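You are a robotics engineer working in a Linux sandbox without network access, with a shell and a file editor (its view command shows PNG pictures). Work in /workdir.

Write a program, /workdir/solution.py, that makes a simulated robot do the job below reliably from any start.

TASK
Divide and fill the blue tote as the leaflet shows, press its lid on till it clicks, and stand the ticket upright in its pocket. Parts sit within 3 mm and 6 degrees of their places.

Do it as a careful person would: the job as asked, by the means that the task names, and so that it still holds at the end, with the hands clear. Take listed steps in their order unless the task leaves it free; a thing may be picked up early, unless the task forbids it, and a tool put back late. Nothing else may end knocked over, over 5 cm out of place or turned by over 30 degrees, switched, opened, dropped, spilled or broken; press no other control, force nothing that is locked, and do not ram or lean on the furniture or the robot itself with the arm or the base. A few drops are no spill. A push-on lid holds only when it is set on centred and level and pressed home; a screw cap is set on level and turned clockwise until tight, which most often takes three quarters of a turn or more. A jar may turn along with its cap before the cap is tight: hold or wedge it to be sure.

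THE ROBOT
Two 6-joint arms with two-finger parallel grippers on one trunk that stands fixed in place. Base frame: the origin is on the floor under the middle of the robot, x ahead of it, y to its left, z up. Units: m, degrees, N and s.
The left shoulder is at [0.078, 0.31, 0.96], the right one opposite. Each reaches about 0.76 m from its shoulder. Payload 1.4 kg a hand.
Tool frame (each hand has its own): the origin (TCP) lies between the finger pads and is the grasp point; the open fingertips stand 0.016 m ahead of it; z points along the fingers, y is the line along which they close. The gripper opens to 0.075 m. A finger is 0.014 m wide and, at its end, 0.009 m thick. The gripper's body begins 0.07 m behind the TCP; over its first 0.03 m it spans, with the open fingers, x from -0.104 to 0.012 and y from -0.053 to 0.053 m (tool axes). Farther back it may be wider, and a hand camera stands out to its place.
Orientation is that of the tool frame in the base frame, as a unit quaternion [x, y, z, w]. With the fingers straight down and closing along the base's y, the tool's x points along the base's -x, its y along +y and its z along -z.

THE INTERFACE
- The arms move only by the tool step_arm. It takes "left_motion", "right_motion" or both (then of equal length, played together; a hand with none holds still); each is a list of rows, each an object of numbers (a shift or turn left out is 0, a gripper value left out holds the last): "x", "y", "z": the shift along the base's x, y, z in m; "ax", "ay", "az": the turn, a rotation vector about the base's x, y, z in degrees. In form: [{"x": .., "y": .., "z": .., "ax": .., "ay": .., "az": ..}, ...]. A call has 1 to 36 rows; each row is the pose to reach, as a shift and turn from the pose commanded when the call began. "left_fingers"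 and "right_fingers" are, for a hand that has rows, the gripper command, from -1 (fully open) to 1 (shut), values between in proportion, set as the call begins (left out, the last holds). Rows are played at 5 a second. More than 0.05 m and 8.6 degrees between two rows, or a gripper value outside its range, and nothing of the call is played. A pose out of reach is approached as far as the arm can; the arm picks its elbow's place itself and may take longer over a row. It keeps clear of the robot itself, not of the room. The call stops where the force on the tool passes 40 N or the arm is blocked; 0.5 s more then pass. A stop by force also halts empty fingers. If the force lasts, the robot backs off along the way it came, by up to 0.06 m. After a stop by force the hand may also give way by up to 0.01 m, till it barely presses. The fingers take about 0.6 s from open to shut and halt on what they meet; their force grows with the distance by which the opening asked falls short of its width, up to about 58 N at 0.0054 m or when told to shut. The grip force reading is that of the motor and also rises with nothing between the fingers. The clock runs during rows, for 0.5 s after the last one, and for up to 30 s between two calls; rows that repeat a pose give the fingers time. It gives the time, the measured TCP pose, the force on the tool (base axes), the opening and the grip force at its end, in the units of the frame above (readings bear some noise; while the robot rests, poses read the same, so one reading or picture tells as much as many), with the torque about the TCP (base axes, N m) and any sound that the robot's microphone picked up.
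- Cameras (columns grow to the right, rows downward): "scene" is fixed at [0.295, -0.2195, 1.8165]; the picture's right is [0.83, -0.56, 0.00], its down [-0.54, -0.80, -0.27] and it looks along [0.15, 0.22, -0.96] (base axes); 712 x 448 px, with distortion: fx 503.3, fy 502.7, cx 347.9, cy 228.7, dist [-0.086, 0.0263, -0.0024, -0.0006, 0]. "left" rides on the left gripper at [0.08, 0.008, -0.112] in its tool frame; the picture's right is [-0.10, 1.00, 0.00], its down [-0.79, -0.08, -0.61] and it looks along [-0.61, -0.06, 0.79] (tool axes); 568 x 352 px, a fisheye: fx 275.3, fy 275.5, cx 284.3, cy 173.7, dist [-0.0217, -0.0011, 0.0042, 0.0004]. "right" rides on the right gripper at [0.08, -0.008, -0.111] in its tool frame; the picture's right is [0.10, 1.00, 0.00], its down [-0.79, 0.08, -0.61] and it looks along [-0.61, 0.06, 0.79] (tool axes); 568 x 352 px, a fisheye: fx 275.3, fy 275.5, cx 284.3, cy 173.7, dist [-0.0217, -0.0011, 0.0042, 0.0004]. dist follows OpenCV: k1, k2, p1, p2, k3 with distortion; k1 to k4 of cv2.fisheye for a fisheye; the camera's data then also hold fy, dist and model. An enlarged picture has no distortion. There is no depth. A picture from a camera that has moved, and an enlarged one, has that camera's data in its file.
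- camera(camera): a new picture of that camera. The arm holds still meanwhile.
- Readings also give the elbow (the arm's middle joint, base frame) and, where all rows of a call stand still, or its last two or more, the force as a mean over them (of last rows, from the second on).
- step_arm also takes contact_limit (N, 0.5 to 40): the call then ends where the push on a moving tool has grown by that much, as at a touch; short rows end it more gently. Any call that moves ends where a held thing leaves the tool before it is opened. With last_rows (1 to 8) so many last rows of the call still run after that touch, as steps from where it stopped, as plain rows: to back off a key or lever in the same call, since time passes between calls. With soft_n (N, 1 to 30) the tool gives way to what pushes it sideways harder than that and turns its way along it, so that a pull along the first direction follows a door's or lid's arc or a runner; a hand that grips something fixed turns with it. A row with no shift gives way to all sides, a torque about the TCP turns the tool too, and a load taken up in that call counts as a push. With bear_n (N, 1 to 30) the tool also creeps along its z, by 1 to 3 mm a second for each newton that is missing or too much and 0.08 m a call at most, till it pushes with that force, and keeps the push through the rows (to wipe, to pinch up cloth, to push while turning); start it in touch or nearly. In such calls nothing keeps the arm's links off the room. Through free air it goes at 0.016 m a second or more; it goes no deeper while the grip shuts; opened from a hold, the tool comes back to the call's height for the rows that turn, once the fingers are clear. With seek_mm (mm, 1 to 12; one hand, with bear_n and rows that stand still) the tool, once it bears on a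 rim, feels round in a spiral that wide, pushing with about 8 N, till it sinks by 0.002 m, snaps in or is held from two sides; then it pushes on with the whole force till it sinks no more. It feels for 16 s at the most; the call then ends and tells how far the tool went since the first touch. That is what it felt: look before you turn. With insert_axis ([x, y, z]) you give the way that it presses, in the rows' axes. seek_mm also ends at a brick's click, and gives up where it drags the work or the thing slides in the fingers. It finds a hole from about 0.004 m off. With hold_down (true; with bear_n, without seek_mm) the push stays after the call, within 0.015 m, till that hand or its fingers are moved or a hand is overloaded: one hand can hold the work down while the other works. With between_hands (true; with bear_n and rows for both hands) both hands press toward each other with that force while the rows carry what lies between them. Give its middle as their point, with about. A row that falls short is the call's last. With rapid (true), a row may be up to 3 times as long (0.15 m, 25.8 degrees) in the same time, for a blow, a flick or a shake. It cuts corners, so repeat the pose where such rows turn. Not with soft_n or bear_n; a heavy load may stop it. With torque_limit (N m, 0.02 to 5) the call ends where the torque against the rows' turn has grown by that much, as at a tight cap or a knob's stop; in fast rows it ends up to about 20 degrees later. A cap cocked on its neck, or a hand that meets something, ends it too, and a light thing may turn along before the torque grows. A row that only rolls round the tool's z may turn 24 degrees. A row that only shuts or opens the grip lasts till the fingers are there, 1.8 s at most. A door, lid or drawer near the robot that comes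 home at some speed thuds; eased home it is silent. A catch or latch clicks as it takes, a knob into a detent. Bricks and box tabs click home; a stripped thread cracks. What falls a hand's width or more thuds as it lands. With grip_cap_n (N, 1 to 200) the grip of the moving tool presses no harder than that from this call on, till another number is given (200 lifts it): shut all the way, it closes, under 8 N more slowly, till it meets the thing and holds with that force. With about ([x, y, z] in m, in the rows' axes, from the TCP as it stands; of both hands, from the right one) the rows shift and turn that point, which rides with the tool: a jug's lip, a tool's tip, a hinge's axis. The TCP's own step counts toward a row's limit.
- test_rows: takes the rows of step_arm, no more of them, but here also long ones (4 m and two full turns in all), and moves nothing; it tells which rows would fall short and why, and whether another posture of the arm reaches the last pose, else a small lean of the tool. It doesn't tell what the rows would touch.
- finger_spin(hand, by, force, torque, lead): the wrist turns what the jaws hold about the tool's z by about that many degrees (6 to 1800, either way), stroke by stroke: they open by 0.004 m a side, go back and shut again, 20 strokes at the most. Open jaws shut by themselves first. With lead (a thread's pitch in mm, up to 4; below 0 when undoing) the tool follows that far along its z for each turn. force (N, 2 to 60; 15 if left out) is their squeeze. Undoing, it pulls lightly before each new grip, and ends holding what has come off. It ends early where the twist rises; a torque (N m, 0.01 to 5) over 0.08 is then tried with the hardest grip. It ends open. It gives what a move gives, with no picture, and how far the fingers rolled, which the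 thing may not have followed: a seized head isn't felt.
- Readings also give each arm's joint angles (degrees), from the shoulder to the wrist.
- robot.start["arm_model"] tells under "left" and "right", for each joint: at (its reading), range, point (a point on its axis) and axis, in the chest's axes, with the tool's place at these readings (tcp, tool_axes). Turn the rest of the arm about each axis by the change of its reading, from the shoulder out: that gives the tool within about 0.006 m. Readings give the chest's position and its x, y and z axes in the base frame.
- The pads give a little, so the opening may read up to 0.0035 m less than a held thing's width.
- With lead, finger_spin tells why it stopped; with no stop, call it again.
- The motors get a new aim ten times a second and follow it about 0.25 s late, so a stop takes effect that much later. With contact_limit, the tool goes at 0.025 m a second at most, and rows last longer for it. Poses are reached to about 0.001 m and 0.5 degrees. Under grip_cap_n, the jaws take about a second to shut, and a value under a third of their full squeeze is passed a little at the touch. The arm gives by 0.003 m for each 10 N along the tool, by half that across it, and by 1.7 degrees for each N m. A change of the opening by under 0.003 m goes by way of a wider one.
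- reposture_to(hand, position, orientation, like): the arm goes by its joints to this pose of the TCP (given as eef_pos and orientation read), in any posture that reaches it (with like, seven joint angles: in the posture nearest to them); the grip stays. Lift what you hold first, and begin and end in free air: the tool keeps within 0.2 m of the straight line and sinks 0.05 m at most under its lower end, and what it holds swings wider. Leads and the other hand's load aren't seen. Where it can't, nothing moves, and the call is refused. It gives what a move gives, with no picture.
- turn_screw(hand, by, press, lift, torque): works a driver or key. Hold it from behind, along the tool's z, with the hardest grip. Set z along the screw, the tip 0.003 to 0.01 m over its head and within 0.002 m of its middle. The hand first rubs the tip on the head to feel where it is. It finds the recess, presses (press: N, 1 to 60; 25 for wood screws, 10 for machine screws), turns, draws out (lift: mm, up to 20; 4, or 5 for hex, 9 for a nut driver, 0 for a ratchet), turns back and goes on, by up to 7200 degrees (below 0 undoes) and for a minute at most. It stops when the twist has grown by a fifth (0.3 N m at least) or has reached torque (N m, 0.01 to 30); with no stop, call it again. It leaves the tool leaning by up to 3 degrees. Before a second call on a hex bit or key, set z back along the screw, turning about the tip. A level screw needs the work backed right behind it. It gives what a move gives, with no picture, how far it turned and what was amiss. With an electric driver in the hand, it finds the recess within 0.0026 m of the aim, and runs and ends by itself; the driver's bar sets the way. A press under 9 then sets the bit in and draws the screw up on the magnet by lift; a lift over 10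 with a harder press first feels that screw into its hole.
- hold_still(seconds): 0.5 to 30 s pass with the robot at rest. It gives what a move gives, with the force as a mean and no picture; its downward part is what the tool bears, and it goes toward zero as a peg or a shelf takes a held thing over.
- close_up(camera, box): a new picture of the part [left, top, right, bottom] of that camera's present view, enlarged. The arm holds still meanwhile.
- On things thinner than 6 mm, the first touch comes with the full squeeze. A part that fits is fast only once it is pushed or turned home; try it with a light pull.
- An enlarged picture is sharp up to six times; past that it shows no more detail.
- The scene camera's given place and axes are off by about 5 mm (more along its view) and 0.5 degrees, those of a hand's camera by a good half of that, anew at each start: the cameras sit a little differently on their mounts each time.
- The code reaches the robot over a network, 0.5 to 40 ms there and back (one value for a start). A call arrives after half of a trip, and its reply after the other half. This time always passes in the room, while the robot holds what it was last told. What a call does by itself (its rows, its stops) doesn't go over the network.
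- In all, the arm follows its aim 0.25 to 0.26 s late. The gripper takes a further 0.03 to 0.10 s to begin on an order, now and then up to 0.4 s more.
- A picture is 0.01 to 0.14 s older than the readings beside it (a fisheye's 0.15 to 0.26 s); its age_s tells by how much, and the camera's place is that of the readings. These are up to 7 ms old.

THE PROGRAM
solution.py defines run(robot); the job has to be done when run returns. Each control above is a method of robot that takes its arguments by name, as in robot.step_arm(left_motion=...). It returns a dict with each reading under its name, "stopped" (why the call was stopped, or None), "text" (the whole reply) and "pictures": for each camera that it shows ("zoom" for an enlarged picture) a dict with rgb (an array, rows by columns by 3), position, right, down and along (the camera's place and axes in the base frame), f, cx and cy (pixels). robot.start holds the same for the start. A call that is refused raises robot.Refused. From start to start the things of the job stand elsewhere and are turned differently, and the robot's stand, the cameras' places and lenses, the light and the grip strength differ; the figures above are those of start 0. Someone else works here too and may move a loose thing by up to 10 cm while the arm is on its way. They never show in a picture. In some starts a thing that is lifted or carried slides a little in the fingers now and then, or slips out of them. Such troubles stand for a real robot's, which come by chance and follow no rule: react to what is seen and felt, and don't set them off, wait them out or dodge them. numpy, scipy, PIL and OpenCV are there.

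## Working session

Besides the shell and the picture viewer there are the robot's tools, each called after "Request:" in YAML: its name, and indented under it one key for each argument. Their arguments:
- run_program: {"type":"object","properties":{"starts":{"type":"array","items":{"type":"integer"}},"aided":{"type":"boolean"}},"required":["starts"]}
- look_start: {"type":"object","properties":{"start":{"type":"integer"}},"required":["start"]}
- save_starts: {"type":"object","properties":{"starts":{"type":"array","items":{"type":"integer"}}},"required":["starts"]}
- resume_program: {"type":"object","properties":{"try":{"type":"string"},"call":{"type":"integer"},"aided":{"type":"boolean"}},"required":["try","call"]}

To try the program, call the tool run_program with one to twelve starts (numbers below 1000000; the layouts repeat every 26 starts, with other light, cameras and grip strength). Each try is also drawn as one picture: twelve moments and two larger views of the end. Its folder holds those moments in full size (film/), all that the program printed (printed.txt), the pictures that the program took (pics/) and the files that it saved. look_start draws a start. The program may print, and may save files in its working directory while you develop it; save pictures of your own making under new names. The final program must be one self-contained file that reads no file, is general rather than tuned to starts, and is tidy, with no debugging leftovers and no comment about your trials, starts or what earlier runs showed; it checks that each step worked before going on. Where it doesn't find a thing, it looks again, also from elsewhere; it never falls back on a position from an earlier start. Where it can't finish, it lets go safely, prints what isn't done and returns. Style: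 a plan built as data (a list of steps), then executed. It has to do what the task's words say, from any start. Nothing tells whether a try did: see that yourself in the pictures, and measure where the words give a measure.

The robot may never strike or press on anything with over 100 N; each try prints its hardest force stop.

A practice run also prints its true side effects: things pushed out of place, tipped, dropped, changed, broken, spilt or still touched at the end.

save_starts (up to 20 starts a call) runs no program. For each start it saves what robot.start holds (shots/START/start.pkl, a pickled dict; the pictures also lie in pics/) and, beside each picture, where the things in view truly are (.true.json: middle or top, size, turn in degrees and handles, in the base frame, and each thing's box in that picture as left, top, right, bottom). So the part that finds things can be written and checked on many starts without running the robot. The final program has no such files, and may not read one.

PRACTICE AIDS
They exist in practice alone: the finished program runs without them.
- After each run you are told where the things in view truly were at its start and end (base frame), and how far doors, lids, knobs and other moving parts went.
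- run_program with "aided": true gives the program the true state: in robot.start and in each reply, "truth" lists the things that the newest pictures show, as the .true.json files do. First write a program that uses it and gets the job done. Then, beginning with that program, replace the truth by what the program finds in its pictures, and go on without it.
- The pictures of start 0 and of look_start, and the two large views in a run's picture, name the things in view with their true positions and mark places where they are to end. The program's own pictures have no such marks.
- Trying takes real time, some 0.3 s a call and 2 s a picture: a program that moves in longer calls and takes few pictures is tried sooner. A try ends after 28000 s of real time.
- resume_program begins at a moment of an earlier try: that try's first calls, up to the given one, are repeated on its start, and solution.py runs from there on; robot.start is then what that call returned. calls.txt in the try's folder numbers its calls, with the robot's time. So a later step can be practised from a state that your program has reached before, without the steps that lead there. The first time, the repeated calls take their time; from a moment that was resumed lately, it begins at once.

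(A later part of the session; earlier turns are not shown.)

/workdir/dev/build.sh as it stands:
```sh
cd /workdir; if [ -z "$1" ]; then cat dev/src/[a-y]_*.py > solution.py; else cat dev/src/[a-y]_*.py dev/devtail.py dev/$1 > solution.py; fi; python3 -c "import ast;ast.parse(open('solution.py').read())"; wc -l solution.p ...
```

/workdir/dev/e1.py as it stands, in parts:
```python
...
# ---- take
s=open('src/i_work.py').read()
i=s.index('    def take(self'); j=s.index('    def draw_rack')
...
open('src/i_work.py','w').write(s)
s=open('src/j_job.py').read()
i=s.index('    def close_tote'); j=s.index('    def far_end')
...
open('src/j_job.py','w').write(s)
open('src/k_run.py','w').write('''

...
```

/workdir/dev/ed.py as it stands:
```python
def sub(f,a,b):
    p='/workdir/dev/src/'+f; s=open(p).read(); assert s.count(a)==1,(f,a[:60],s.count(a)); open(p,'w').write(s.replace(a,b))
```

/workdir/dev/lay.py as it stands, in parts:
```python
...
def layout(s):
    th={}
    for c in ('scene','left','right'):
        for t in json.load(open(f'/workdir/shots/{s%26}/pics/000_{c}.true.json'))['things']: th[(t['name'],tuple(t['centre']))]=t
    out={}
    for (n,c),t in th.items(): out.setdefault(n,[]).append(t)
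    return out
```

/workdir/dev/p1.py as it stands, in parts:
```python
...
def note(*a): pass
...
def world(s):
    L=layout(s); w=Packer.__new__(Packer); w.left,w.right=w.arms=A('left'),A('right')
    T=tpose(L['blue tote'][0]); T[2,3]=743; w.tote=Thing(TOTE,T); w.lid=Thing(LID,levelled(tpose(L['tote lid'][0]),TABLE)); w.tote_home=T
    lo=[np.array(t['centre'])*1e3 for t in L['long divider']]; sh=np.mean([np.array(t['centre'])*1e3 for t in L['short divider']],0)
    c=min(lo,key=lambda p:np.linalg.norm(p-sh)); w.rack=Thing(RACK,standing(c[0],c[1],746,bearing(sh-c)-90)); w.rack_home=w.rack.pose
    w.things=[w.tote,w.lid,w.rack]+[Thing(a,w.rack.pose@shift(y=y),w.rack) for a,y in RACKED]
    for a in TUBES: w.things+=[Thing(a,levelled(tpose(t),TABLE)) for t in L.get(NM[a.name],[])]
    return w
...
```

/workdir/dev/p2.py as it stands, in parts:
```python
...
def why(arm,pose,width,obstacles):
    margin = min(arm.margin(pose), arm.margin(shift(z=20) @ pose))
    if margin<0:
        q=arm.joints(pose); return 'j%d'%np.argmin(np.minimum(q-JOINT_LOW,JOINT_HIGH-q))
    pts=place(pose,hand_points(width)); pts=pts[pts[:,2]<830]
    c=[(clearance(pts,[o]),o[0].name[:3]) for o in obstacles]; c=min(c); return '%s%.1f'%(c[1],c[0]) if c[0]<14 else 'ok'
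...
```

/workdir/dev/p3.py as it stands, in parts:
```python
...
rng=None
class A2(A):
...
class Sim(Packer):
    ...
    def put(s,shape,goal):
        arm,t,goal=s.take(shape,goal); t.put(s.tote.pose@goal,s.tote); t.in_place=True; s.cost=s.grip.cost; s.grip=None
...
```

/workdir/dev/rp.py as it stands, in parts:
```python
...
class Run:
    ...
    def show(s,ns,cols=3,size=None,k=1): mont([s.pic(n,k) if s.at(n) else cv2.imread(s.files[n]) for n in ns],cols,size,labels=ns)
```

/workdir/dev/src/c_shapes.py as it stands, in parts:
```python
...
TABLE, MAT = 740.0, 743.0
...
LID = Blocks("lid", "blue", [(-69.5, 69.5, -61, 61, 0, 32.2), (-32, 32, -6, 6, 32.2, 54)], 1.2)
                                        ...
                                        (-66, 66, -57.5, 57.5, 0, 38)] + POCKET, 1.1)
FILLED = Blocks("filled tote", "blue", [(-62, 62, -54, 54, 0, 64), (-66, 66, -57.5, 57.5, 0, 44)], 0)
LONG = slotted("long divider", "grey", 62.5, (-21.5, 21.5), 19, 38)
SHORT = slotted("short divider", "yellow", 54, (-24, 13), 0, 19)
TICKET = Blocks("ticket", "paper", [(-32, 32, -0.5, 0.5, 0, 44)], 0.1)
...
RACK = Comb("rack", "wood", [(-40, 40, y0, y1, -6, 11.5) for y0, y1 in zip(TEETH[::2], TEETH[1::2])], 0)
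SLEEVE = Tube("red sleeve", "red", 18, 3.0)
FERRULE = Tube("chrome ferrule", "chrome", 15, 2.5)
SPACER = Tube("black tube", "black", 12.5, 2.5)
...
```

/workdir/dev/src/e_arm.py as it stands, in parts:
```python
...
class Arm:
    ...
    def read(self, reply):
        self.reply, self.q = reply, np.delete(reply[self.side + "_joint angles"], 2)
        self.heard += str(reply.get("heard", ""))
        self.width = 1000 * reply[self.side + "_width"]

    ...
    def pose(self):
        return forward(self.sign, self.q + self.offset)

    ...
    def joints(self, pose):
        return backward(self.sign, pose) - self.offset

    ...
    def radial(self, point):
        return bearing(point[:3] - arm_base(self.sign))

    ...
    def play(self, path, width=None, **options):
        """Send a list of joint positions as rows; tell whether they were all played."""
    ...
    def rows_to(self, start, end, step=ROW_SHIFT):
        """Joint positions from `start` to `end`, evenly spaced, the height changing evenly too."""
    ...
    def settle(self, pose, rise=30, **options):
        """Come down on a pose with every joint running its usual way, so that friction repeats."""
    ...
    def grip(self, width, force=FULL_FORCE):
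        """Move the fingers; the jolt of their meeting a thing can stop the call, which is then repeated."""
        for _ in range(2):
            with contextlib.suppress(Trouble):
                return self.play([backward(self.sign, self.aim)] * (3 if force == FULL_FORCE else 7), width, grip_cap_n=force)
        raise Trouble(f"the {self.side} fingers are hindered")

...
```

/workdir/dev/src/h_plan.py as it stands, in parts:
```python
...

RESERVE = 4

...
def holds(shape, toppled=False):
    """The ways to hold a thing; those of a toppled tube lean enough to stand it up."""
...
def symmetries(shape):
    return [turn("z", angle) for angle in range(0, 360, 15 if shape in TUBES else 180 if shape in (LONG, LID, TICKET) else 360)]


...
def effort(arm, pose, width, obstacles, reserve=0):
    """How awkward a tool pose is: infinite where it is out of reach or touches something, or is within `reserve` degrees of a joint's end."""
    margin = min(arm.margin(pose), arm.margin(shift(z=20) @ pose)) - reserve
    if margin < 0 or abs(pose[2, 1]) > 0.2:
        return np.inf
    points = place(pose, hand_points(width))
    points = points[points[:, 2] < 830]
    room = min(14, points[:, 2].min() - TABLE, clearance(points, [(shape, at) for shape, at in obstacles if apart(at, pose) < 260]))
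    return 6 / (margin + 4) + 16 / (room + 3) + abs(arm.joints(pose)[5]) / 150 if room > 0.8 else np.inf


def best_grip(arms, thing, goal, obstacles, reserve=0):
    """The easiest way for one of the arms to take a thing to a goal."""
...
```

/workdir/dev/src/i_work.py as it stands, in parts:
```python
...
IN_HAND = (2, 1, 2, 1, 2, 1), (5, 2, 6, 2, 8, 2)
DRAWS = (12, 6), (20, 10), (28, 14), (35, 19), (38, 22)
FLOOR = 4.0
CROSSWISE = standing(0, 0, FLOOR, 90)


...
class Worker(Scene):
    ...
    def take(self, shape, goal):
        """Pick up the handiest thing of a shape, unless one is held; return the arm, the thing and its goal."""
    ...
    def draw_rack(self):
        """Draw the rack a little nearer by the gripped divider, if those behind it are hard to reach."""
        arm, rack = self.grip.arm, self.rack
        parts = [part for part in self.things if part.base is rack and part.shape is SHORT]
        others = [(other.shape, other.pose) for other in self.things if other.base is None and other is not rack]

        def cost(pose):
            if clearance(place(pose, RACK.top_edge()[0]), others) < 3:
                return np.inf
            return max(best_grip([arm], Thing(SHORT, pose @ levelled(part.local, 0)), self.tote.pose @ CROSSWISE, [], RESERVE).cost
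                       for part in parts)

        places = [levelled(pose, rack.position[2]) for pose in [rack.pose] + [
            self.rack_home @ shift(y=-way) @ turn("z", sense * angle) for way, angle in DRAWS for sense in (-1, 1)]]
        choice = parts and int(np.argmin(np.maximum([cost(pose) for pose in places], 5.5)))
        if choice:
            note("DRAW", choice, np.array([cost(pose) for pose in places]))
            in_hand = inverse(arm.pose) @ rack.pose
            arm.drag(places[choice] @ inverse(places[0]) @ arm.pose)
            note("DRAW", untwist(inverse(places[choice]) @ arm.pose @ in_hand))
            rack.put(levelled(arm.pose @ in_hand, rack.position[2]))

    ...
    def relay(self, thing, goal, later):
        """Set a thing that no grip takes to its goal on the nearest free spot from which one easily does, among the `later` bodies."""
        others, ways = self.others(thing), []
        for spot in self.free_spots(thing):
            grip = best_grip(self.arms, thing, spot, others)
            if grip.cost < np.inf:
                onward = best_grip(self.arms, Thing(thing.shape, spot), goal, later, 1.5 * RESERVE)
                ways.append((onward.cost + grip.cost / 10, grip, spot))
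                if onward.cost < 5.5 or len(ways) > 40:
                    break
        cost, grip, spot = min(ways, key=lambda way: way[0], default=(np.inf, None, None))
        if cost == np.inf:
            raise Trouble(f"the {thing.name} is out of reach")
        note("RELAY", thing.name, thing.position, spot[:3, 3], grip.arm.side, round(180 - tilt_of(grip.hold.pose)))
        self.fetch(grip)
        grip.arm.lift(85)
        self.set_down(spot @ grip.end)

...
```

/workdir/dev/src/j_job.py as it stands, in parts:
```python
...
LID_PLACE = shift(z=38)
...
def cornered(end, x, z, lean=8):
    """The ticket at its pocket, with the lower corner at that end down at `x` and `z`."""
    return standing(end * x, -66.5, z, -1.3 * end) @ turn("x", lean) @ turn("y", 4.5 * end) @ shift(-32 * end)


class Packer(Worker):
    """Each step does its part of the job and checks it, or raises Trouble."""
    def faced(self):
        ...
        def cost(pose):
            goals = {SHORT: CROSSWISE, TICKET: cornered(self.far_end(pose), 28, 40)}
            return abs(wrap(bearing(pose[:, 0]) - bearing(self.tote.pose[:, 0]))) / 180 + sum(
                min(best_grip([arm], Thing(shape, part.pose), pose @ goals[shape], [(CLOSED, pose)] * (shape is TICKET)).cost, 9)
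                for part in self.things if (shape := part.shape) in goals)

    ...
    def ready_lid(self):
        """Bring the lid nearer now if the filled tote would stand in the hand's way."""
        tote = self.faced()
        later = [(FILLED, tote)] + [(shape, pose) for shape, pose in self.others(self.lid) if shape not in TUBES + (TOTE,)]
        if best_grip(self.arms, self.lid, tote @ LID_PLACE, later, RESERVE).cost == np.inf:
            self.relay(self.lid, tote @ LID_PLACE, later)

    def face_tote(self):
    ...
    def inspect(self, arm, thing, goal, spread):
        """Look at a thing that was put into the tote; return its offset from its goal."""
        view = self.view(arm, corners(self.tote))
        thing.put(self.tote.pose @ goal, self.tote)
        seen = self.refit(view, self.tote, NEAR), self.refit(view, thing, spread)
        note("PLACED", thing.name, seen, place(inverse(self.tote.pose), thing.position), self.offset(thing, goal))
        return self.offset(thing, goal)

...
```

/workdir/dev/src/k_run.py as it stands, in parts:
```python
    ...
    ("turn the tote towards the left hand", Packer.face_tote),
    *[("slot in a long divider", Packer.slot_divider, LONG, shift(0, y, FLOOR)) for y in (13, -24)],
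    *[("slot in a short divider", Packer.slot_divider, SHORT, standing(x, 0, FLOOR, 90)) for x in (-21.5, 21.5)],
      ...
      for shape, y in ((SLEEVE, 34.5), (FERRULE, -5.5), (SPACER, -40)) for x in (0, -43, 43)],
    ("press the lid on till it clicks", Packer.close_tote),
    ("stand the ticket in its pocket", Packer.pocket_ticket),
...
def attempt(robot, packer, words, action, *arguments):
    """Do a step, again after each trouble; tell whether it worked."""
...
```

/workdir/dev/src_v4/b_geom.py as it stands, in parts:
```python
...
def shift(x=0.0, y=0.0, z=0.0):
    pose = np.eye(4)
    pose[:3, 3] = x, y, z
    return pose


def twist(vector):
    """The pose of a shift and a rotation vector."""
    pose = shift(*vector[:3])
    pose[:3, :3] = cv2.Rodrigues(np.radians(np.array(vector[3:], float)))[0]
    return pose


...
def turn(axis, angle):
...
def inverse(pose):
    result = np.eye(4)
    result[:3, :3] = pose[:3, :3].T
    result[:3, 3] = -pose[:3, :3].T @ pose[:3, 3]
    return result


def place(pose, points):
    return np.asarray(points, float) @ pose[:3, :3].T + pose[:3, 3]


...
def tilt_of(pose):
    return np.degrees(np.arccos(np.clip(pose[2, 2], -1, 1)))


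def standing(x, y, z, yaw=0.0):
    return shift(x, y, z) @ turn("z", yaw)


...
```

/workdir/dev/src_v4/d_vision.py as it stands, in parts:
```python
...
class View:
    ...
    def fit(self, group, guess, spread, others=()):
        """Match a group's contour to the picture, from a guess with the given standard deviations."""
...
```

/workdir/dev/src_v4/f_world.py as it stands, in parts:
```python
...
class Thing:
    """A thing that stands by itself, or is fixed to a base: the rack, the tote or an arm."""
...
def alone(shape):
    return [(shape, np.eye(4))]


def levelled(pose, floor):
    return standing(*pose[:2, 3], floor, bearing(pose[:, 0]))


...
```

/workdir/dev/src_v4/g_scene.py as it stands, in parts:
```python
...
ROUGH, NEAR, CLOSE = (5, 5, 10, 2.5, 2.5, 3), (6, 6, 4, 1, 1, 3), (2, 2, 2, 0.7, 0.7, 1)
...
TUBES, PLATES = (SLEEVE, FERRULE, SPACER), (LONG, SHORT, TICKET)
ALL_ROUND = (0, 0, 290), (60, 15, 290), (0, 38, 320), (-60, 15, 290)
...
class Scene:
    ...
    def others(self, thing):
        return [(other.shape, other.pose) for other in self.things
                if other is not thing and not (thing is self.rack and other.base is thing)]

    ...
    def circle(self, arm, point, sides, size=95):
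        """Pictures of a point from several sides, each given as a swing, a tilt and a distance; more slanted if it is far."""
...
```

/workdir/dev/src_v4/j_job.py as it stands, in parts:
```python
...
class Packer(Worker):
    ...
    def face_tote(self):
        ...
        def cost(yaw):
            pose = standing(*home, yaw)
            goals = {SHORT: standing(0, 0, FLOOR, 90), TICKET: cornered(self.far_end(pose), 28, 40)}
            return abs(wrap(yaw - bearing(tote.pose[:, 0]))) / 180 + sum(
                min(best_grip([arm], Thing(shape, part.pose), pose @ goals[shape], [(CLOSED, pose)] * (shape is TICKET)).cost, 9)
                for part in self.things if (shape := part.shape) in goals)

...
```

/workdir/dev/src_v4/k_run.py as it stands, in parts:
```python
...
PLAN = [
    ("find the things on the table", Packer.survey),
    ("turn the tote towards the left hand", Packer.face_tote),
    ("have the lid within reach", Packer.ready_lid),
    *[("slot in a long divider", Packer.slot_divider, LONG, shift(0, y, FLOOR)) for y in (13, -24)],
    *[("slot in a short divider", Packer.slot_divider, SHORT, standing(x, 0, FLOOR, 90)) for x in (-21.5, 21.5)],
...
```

```bash
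cd /workdir/dev; python3 - <<'E'
from ed import sub
sub('c_shapes.py','[(-62, 62, -54, 54, 0, 64), (-66, 66, -57.5, 57.5, 0, 44)]','[(-76, 76, -68, 68, 0, 64)]')
sub('i_work.py','''            return max(best_grip([arm], Thing(SHORT, pose @ levelled(part.local, 0)), self.tote.pose @ CROSSWISE, [], RESERVE).cost
                       for part in parts)
''','''            return max(best_grip([arm], Thing(SHORT, pose @ levelled(part.local, 0)), self.tote.pose @ shift(x) @ CROSSWISE,
                                 others + [(RACK, pose)], RESERVE).cost for part in parts for x in (-30, 30))
''')
sub('i_work.py','for pose in places], 5.5)))','for pose in places], 6)))')
E
(python3 p3.py "[0,26,52,78,104,10,36,62,88,114,130,156]" > /tmp/pa.txt 2>&1 & python3 p3.py "[22,48,23,49,75,25,51,24,9,35,101,77]" > /tmp/pb.txt 2>&1; wait); sort -n /tmp/pa.txt /tmp/pb.txt | cut -c1-200
```

```text
0 ok max 6.0@3 ['RELAY:lid'] 19s
9 ok max 5.3@3 ['DRAW:1'] 17s
10 ok max 6.7@6 ['DRAW:7'] 11s
22 ok max 5.4@6 ['DRAW:1', 'RELAY:red sleeve'] 20s
23 ok max 6.6@3 ['DRAW:3'] 10s
24 ok max 5.0@3 ['DRAW:1'] 21s
25 ok max 6.0@3 ['DRAW:2'] 13s
26 ok max 5.9@3 ['RELAY:lid', "moved:('red sleeve', array([ 490., -381.]))"] 17s
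35 ok max 5.7@3 ['DRAW:1', "moved:('black tube', array([ 586., -150.]))"] 15s
36 ok max 6.1@3 ['DRAW:7', "moved:('red sleeve', array([ 625., -179.]))"] 12s
48 ok max 5.8@3 ['DRAW:1', 'RELAY:red sleeve', "moved:('chrome ferrule', array([ 507., -170.]))"] 20s
49 ok max 6.5@3 ['DRAW:3', "moved:('red sleeve', array([467.,  25.]))"] 14s
51 FAIL the short divider is out of reach step 3 max 5.4@2 [] 2s
52 FAIL the lid is out of reach step 13 max 5.9@3 ['RELAY:lid', "moved:('red sleeve', array([ 659., -346.]))"] 20s
62 ok max 6.6@3 ['DRAW:5', "moved:('chrome ferrule', array([431., -94.]))"] 13s
75 ok max 6.1@3 ['DRAW:7', "moved:('chrome ferrule', array([666.,  60.]))"] 12s
77 ok max 6.0@3 ['DRAW:2', "moved:('lid', array([632.,  64.]))"] 13s
78 FAIL the lid is out of reach step 13 max 5.9@3 ['RELAY:lid', "moved:('lid', array([639.,  21.]))"] 18s
88 ok max 6.3@6 ['DRAW:7', "moved:('chrome ferrule', array([454., -58.]))"] 11s
101 ok max 6.4@2 ['DRAW:7', "moved:('red sleeve', array([654., -57.]))"] 12s
104 ok max 6.0@3 ['RELAY:lid', "moved:('black tube', array([ 458., -454.]))"] 18s
114 ok max 6.3@3 ['DRAW:7', "moved:('black tube', array([ 552., -207.]))"] 10s
130 ok max 6.0@3 ['RELAY:lid', "moved:('red sleeve', array([ 609., -418.]))"] 20s
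156 ok max 5.8@3 ['RELAY:lid', "moved:('red sleeve', array([ 607., -416.]))"] 19s
```

```bash
cd /workdir/dev; cat > p5.py <<'E'
from p3 import *
from p2 import why
import p3
def start(seed):
    p3.rng=rng=np.random.default_rng(seed); w=world(seed); w.__class__=Sim
    for a in w.arms: a.__class__=A2; a.offset=rng.normal(0,1.2,6)
    rng.integers(4,14); core.note=lambda *a: print(*a) if a[0] in('RELAY','DRAW') else 0
    w.ready_lid(); w.face_tote(); return w
w=start(51); arm=w.left; print(arm.offset,show(w.tote.pose),show(w.tote_home))
for st in PLAN[3:6]: w.put(*st[2:])
t=[p for p in w.things if p.shape is SHORT and not p.in_place][0]
for h in holds(SHORT): print(round(180-tilt_of(h.pose)),why(arm,t.pose@h.pose,h.opening,w.others(t)),why(arm,w.tote.pose@PLAN[6][3]@h.pose,6,w.others(t)),arm.joints(t.pose@h.pose).round(),arm.joints(w.tote.pose@PLAN[6][3]@h.pose).round())
w=start(52); print(show(w.lid.pose),show(w.tote.pose),[a.offset for a in w.arms])
for st in PLAN[3:16]: w.put(*st[2:])
for arm in w.arms:
    for h in holds(LID)[:6]: print(arm.side,h.width,round(180-tilt_of(h.pose)),[why(arm,w.lid.pose@way@h.pose,h.opening,w.others(w.lid)) for way in symmetries(LID)],[why(arm,w.tote.pose@LID_PLACE@way@h.pose,h.width+3,w.others(w.lid)) for way in symmetries(LID)])
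E
python3 p5.py
```

```text
[-0.69 -0.75  0.1   1.5  -0.39 -1.32] [444.96 112.28 743.     0.     0.   -47.62] [435.64 113.24 743.     0.     0.    77.  ]
20 j2 lon-0.4 [  2.  87.  14.  90. 107. -52.] [18. 65. 56. 68. 73. 59.]
10 j2 lon0.2 [  0.  85.  14.  86.  99. -56.] [21. 58. 66. 60. 82. 63.]
0 j2 lon3.6 [ -2.  84.  14.  82.  90. -58.] [24. 52. 74. 53. 90. 67.]
10 j2 lon4.1 [ -5.  83.  14.  78.  82. -61.] [ 27.  48.  81.  47. 100.  70.]
20 j2 lon3.1 [ -8.  83.  14.  74.  72. -63.] [ 31.  46.  86.  42. 109.  73.]
30 j2 lon3.0 [-11.  75.  31.  61.  63. -64.] [ 35.  44.  90.  38. 120.  76.]
40 rac10.6 lon0.1 [-14.  69.  47.  49.  53. -64.] [ 39.  45.  92.  34. 130.  79.]
20 rac12.4 lon-0.4 [-15.  73.  41.  59.  71. 110.] [ 40.  47.  91.  38. 110. -97.]
10 j2 lon0.2 [-12.  82.  19.  75.  81. 112.] [  37.   46.   89.   42.  100. -100.]
0 j2 lon3.6 [ -9.  83.  14.  82.  90. 115.] [  33.   47.   85.   48.   90. -104.]
10 j2 lon4.1 [ -6.  83.  14.  87.  99. 118.] [  29.   49.   79.   54.   81. -108.]
20 j2 lon3.1 [ -4.  84.  14.  92. 108. 122.] [  26.   53.   72.   62.   72. -113.]
30 j2 j5 [ -1.  85.  14.  98. 116. 127.] [  22.   59.   63.   72.   64. -118.]
40 j2 j5 [  1.  86.  14. 104. 123. 133.] [  19.   67.   50.   84.   56. -125.]
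RELAY lid [653.  -9. 740.] [630.48 -27.   740.  ] right 46
[636.03 -20.66 740.     0.     0.   -93.36] [445.3    3.13 743.     0.     0.   -50.94] [array([-0.99,  0.29, -0.08, -0.11,  0.39,  0.8 ]), array([ 0.23,  0.21, -1.36,  0.69, -0.39,  1.19])]
left 64 22 ['j2', 'j5'] ['chr11.8', 'chr11.8']
left 64 28 ['j2', 'j5'] ['chr11.2', 'j3']
left 64 34 ['j2', 'j5'] ['chr10.6', 'j2']
left 64 40 ['j2', 'j5'] ['chr10.1', 'j2']
left 64 46 ['chr-9.3', 'j5'] ['chr9.7', 'j3']
left 64 52 ['chr-11.4', 'j5'] ['chr9.3', 'j3']
right 64 22 ['j2', 'j5'] ['chr11.8', 'j5']
right 64 28 ['j2', 'j5'] ['chr11.2', 'j5']
right 64 34 ['j2', 'j5'] ['chr10.6', 'j5']
right 64 40 ['j2', 'j5'] ['chr10.1', 'j5']
right 64 46 ['chr-9.3', 'j5'] ['chr9.7', 'j5']
right 64 52 ['chr-11.4', 'j5'] ['chr9.3', 'j5']
```

```bash
cd /workdir/dev; python3 - <<'E'
from ed import sub
sub('h_plan.py','''    """How awkward a tool pose is: infinite where it is out of reach or touches something, or is within `reserve` degrees of a joint's end."""
    margin = min(arm.margin(pose), arm.margin(shift(z=20) @ pose)) - reserve
''','''    """How awkward a tool pose is: infinite where it touches something or leaves less reach than `reserve`."""
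    beyond = place(turn("z", arm.radial(pose[:, 3])), [reserve, 0, 20])
    margin = min(arm.margin(pose), arm.margin(shift(*beyond) @ pose)) - reserve / 4
''')
sub('h_plan.py','RESERVE = 4','RESERVE = 8')
sub('i_work.py','goal, later, 1.5 * RESERVE)','goal, later, 2 * RESERVE)')
sub('j_job.py','later, RESERVE).cost','later, 1.5 * RESERVE).cost')
sub('i_work.py','''others + [(RACK, pose)], RESERVE).cost for part in parts for x in (-30, 30))''','''others + [(RACK, pose)] + [(LONG, self.tote.pose @ goal) for goal in PLACES[LONG]], RESERVE).cost
                       for part in parts for goal in PLACES[SHORT])''')
sub('i_work.py','self.tote.pose @ shift(x) @ CROSSWISE,','self.tote.pose @ goal,')
sub('i_work.py','CROSSWISE = standing(0, 0, FLOOR, 90)\n','''PLACES = {LONG: [shift(0, y, FLOOR) for y in (13, -24)], SHORT: [standing(x, 0, FLOOR, 90) for x in (-21.5, 21.5)],
          **{tube: [shift(x, y, FLOOR) for x in (0, -43, 43)] for tube, y in zip(TUBES, (34.5, -5.5, -40))}}
''')
sub('j_job.py','SHORT: CROSSWISE','SHORT: standing(0, 0, FLOOR, 90)')
s=open('src/k_run.py').read()
a=s.index('    *[("slot in a long'); b=s.index('    ("press the lid')
s=s[:a]+'''    *[(f"slot in a {shape.name}", Packer.slot_divider, shape, goal) for shape in (LONG, SHORT) for goal in PLACES[shape]],
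    *[(f"stand a {shape.name} in its cell", Packer.stand_tube, shape, goal) for shape in TUBES for goal in PLACES[shape]],
'''+s[b:]
open('src/k_run.py','w').write(s)
E
(python3 p3.py "[0,26,52,78,104,10,36,62,88,114,130,156]" > /tmp/pa.txt 2>&1 & python3 p3.py "[22,48,23,49,75,25,51,24,9,35,101,77]" > /tmp/pb.txt 2>&1; wait); sort -n /tmp/pa.txt /tmp/pb.txt | cut -c1-200
```

```text
0 ok max 5.1@3 ['RELAY:lid', 'DRAW:2'] 22s
9 ok max 5.0@6 ['DRAW:3'] 17s
10 ok max 6.7@6 ['DRAW:9', 'DRAW:9'] 11s
22 ok max 5.3@9 ['DRAW:3', 'RELAY:red sleeve'] 26s
23 ok max 5.6@3 ['DRAW:9'] 11s
24 ok max 4.9@9 ['DRAW:3'] 20s
25 ok max 5.6@3 ['DRAW:4'] 15s
26 ok max 5.1@3 ['RELAY:lid', 'DRAW:2', "moved:('red sleeve', array([ 489., -281.]))"] 19s
35 ok max 5.0@9 ['DRAW:3', "moved:('black tube', array([ 586., -150.]))"] 20s
36 ok max 6.0@5 ['DRAW:9', "moved:('red sleeve', array([ 625., -179.]))"] 11s
48 ok max 5.4@9 ['DRAW:3', 'RELAY:red sleeve', "moved:('chrome ferrule', array([ 507., -170.]))"] 23s
49 ok max 5.6@3 ['DRAW:9', "moved:('red sleeve', array([467.,  25.]))"] 13s
51 ok max 5.5@3 ['DRAW:4', "moved:('red sleeve', array([ 560., -310.]))"] 12s
52 ok max 5.0@3 ['RELAY:lid', 'DRAW:2', "moved:('red sleeve', array([ 638., -426.]))"] 20s
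62 ok max 6.1@6 ['DRAW:9', "moved:('chrome ferrule', array([431., -94.]))"] 11s
75 ok max 6.0@3 ['DRAW:9', "moved:('chrome ferrule', array([666.,  60.]))"] 10s
77 ok max 5.7@3 ['DRAW:4', "moved:('lid', array([632.,  64.]))"] 13s
78 FAIL the lid is out of reach step 13 max 5.0@3 ['RELAY:lid', 'DRAW:2', "moved:('lid', array([639.,   1.]))"] 24s
88 ok max 6.3@6 ['DRAW:9', 'DRAW:9', 'DRAW:9', "moved:('chrome ferrule', array([491., -43.]))"] 13s
101 ok max 6.1@3 ['DRAW:9', 'DRAW:9', "moved:('red sleeve', array([654., -57.]))"] 14s
104 ok max 5.2@3 ['RELAY:lid', 'DRAW:2', "moved:('black tube', array([ 519., -346.]))"] 20s
114 ok max 6.2@3 ['DRAW:9', "moved:('black tube', array([ 552., -207.]))"] 13s
130 ok max 5.2@3 ['RELAY:lid', 'DRAW:2', "moved:('red sleeve', array([ 525., -348.]))"] 23s
156 ok max 4.9@3 ['RELAY:lid', 'DRAW:2', "moved:('red sleeve', array([ 568., -335.]))"] 23s
```

```bash
cd /workdir/dev; python3 - <<'E'
from ed import sub
sub('i_work.py',', (35, 19), (38, 22)',', (36, 20)')
E
cat > x15.py <<'E'
LOUD=('FOUND','RELAY','DROP','FEW','DRAW','CASE')
def main(robot):
    rng=np.random.default_rng(int(abs(robot.start['left_eef_pos'][0])*1e4)); kind=KINDS[min(KINDS,key=lambda k:abs(k-tote_x(robot)))]
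    w=Packer(robot)
    def do(*steps):
        for st in steps: assert attempt(robot,w,*st)
    def drop(shape,goal,where,height=0):
        try:
            arm,t,goal=w.take(shape,goal)
            if where=='tote': arm.settle(w.tote.pose@shift(*rng.normal(0,4,2),height)@goal@twist([0,0,0,*rng.normal(0,2,3)])@inverse(t.local))
            if where=='mid':
                end=w.tote.pose@shift(z=110)@goal@inverse(t.local); q=arm.q+(arm.joints(end)-arm.q)*height; arm.play(arm.rows_to(arm.q,q),None); arm.target=arm.pose
            arm.play([arm.q+[2,0,0,0,0,0]*np.array(where=='mid')]*2,arm.width+5)
        except Trouble as e:
            print(e)
            if not w.grip: return
            arm,t=w.grip.arm,w.grip.thing
        w.grip=None; t.put(levelled(t.pose,TABLE)); arm.target=arm.pose
        V=w.circle(arm,t.position,ALL_ROUND,150)
        for v in V: v.fit(alone(shape),t.pose,CLOSE,w.others(t))
        note('CASE',t.name,where,[v.n for v in V]); w.things.remove(t)
    do(*PLAN[:3]); P=PLACES
    if kind==1:
        drop(LONG,P[LONG][0],'mid',.45); drop(LONG,P[LONG][1],'tote',55); drop(SHORT,P[SHORT][0],'lift')
        drop(SPACER,P[SPACER][0],'mid',.6); drop(FERRULE,P[FERRULE][0],'mid',.3)
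    if kind==2:
        do(*PLAN[3:5]); drop(SHORT,P[SHORT][0],'mid',.4); drop(SHORT,P[SHORT][1],'tote',55); drop(SPACER,P[SPACER][0],'mid',.7); drop(FERRULE,P[FERRULE][0],'mid',.7); drop(TICKET,cornered(1,28,20),'lift')
    if kind==3:
        do(*PLAN[3:8]); drop(SLEEVE,P[SLEEVE][1],'tote',70); drop(FERRULE,P[FERRULE][0],'tote',70); drop(SPACER,P[SPACER][2],'tote',70); drop(FERRULE,P[FERRULE][2],'tote',70); drop(LID,LID_PLACE,'tote',40)
    if kind==4:
        drop(LONG,P[LONG][0],'lift'); drop(SPACER,P[SPACER][0],'mid',.5); drop(FERRULE,P[FERRULE][0],'mid',.5); drop(SLEEVE,P[SLEEVE][0],'mid',.8); drop(LID,LID_PLACE,'mid',.4)
def tote_x(robot): return [t for t in robot.start['truth'] if t['name']=='blue tote'][0]['centre'][1]*1e3
E
python3 - <<'E'
import sys; sys.path.insert(0,'/workdir/dev')
from lay import layout
print({s:round(layout(s)['blue tote'][0]['centre'][1]*1e3) for s in range(26)})
E
```

```text
{0: -1, 1: 189, 2: 63, 3: 44, 4: 152, 5: 140, 6: 71, 7: 45, 8: 177, 9: 180, 10: 90, 11: 146, 12: 116, 13: -13, 14: -7, 15: 15, 16: 76, 17: 43, 18: 128, 19: -28, 20: 124, 21: 134, 22: 171, 23: 178, 24: 194, 25: 112}
```

```bash
cd /workdir/dev; echo "KINDS={189:1,63:2,152:3,140:4,71:1,177:2,146:3,-13:4}" >> x15.py; sh build.sh x15.py
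```

```text
1555 solution.py
```

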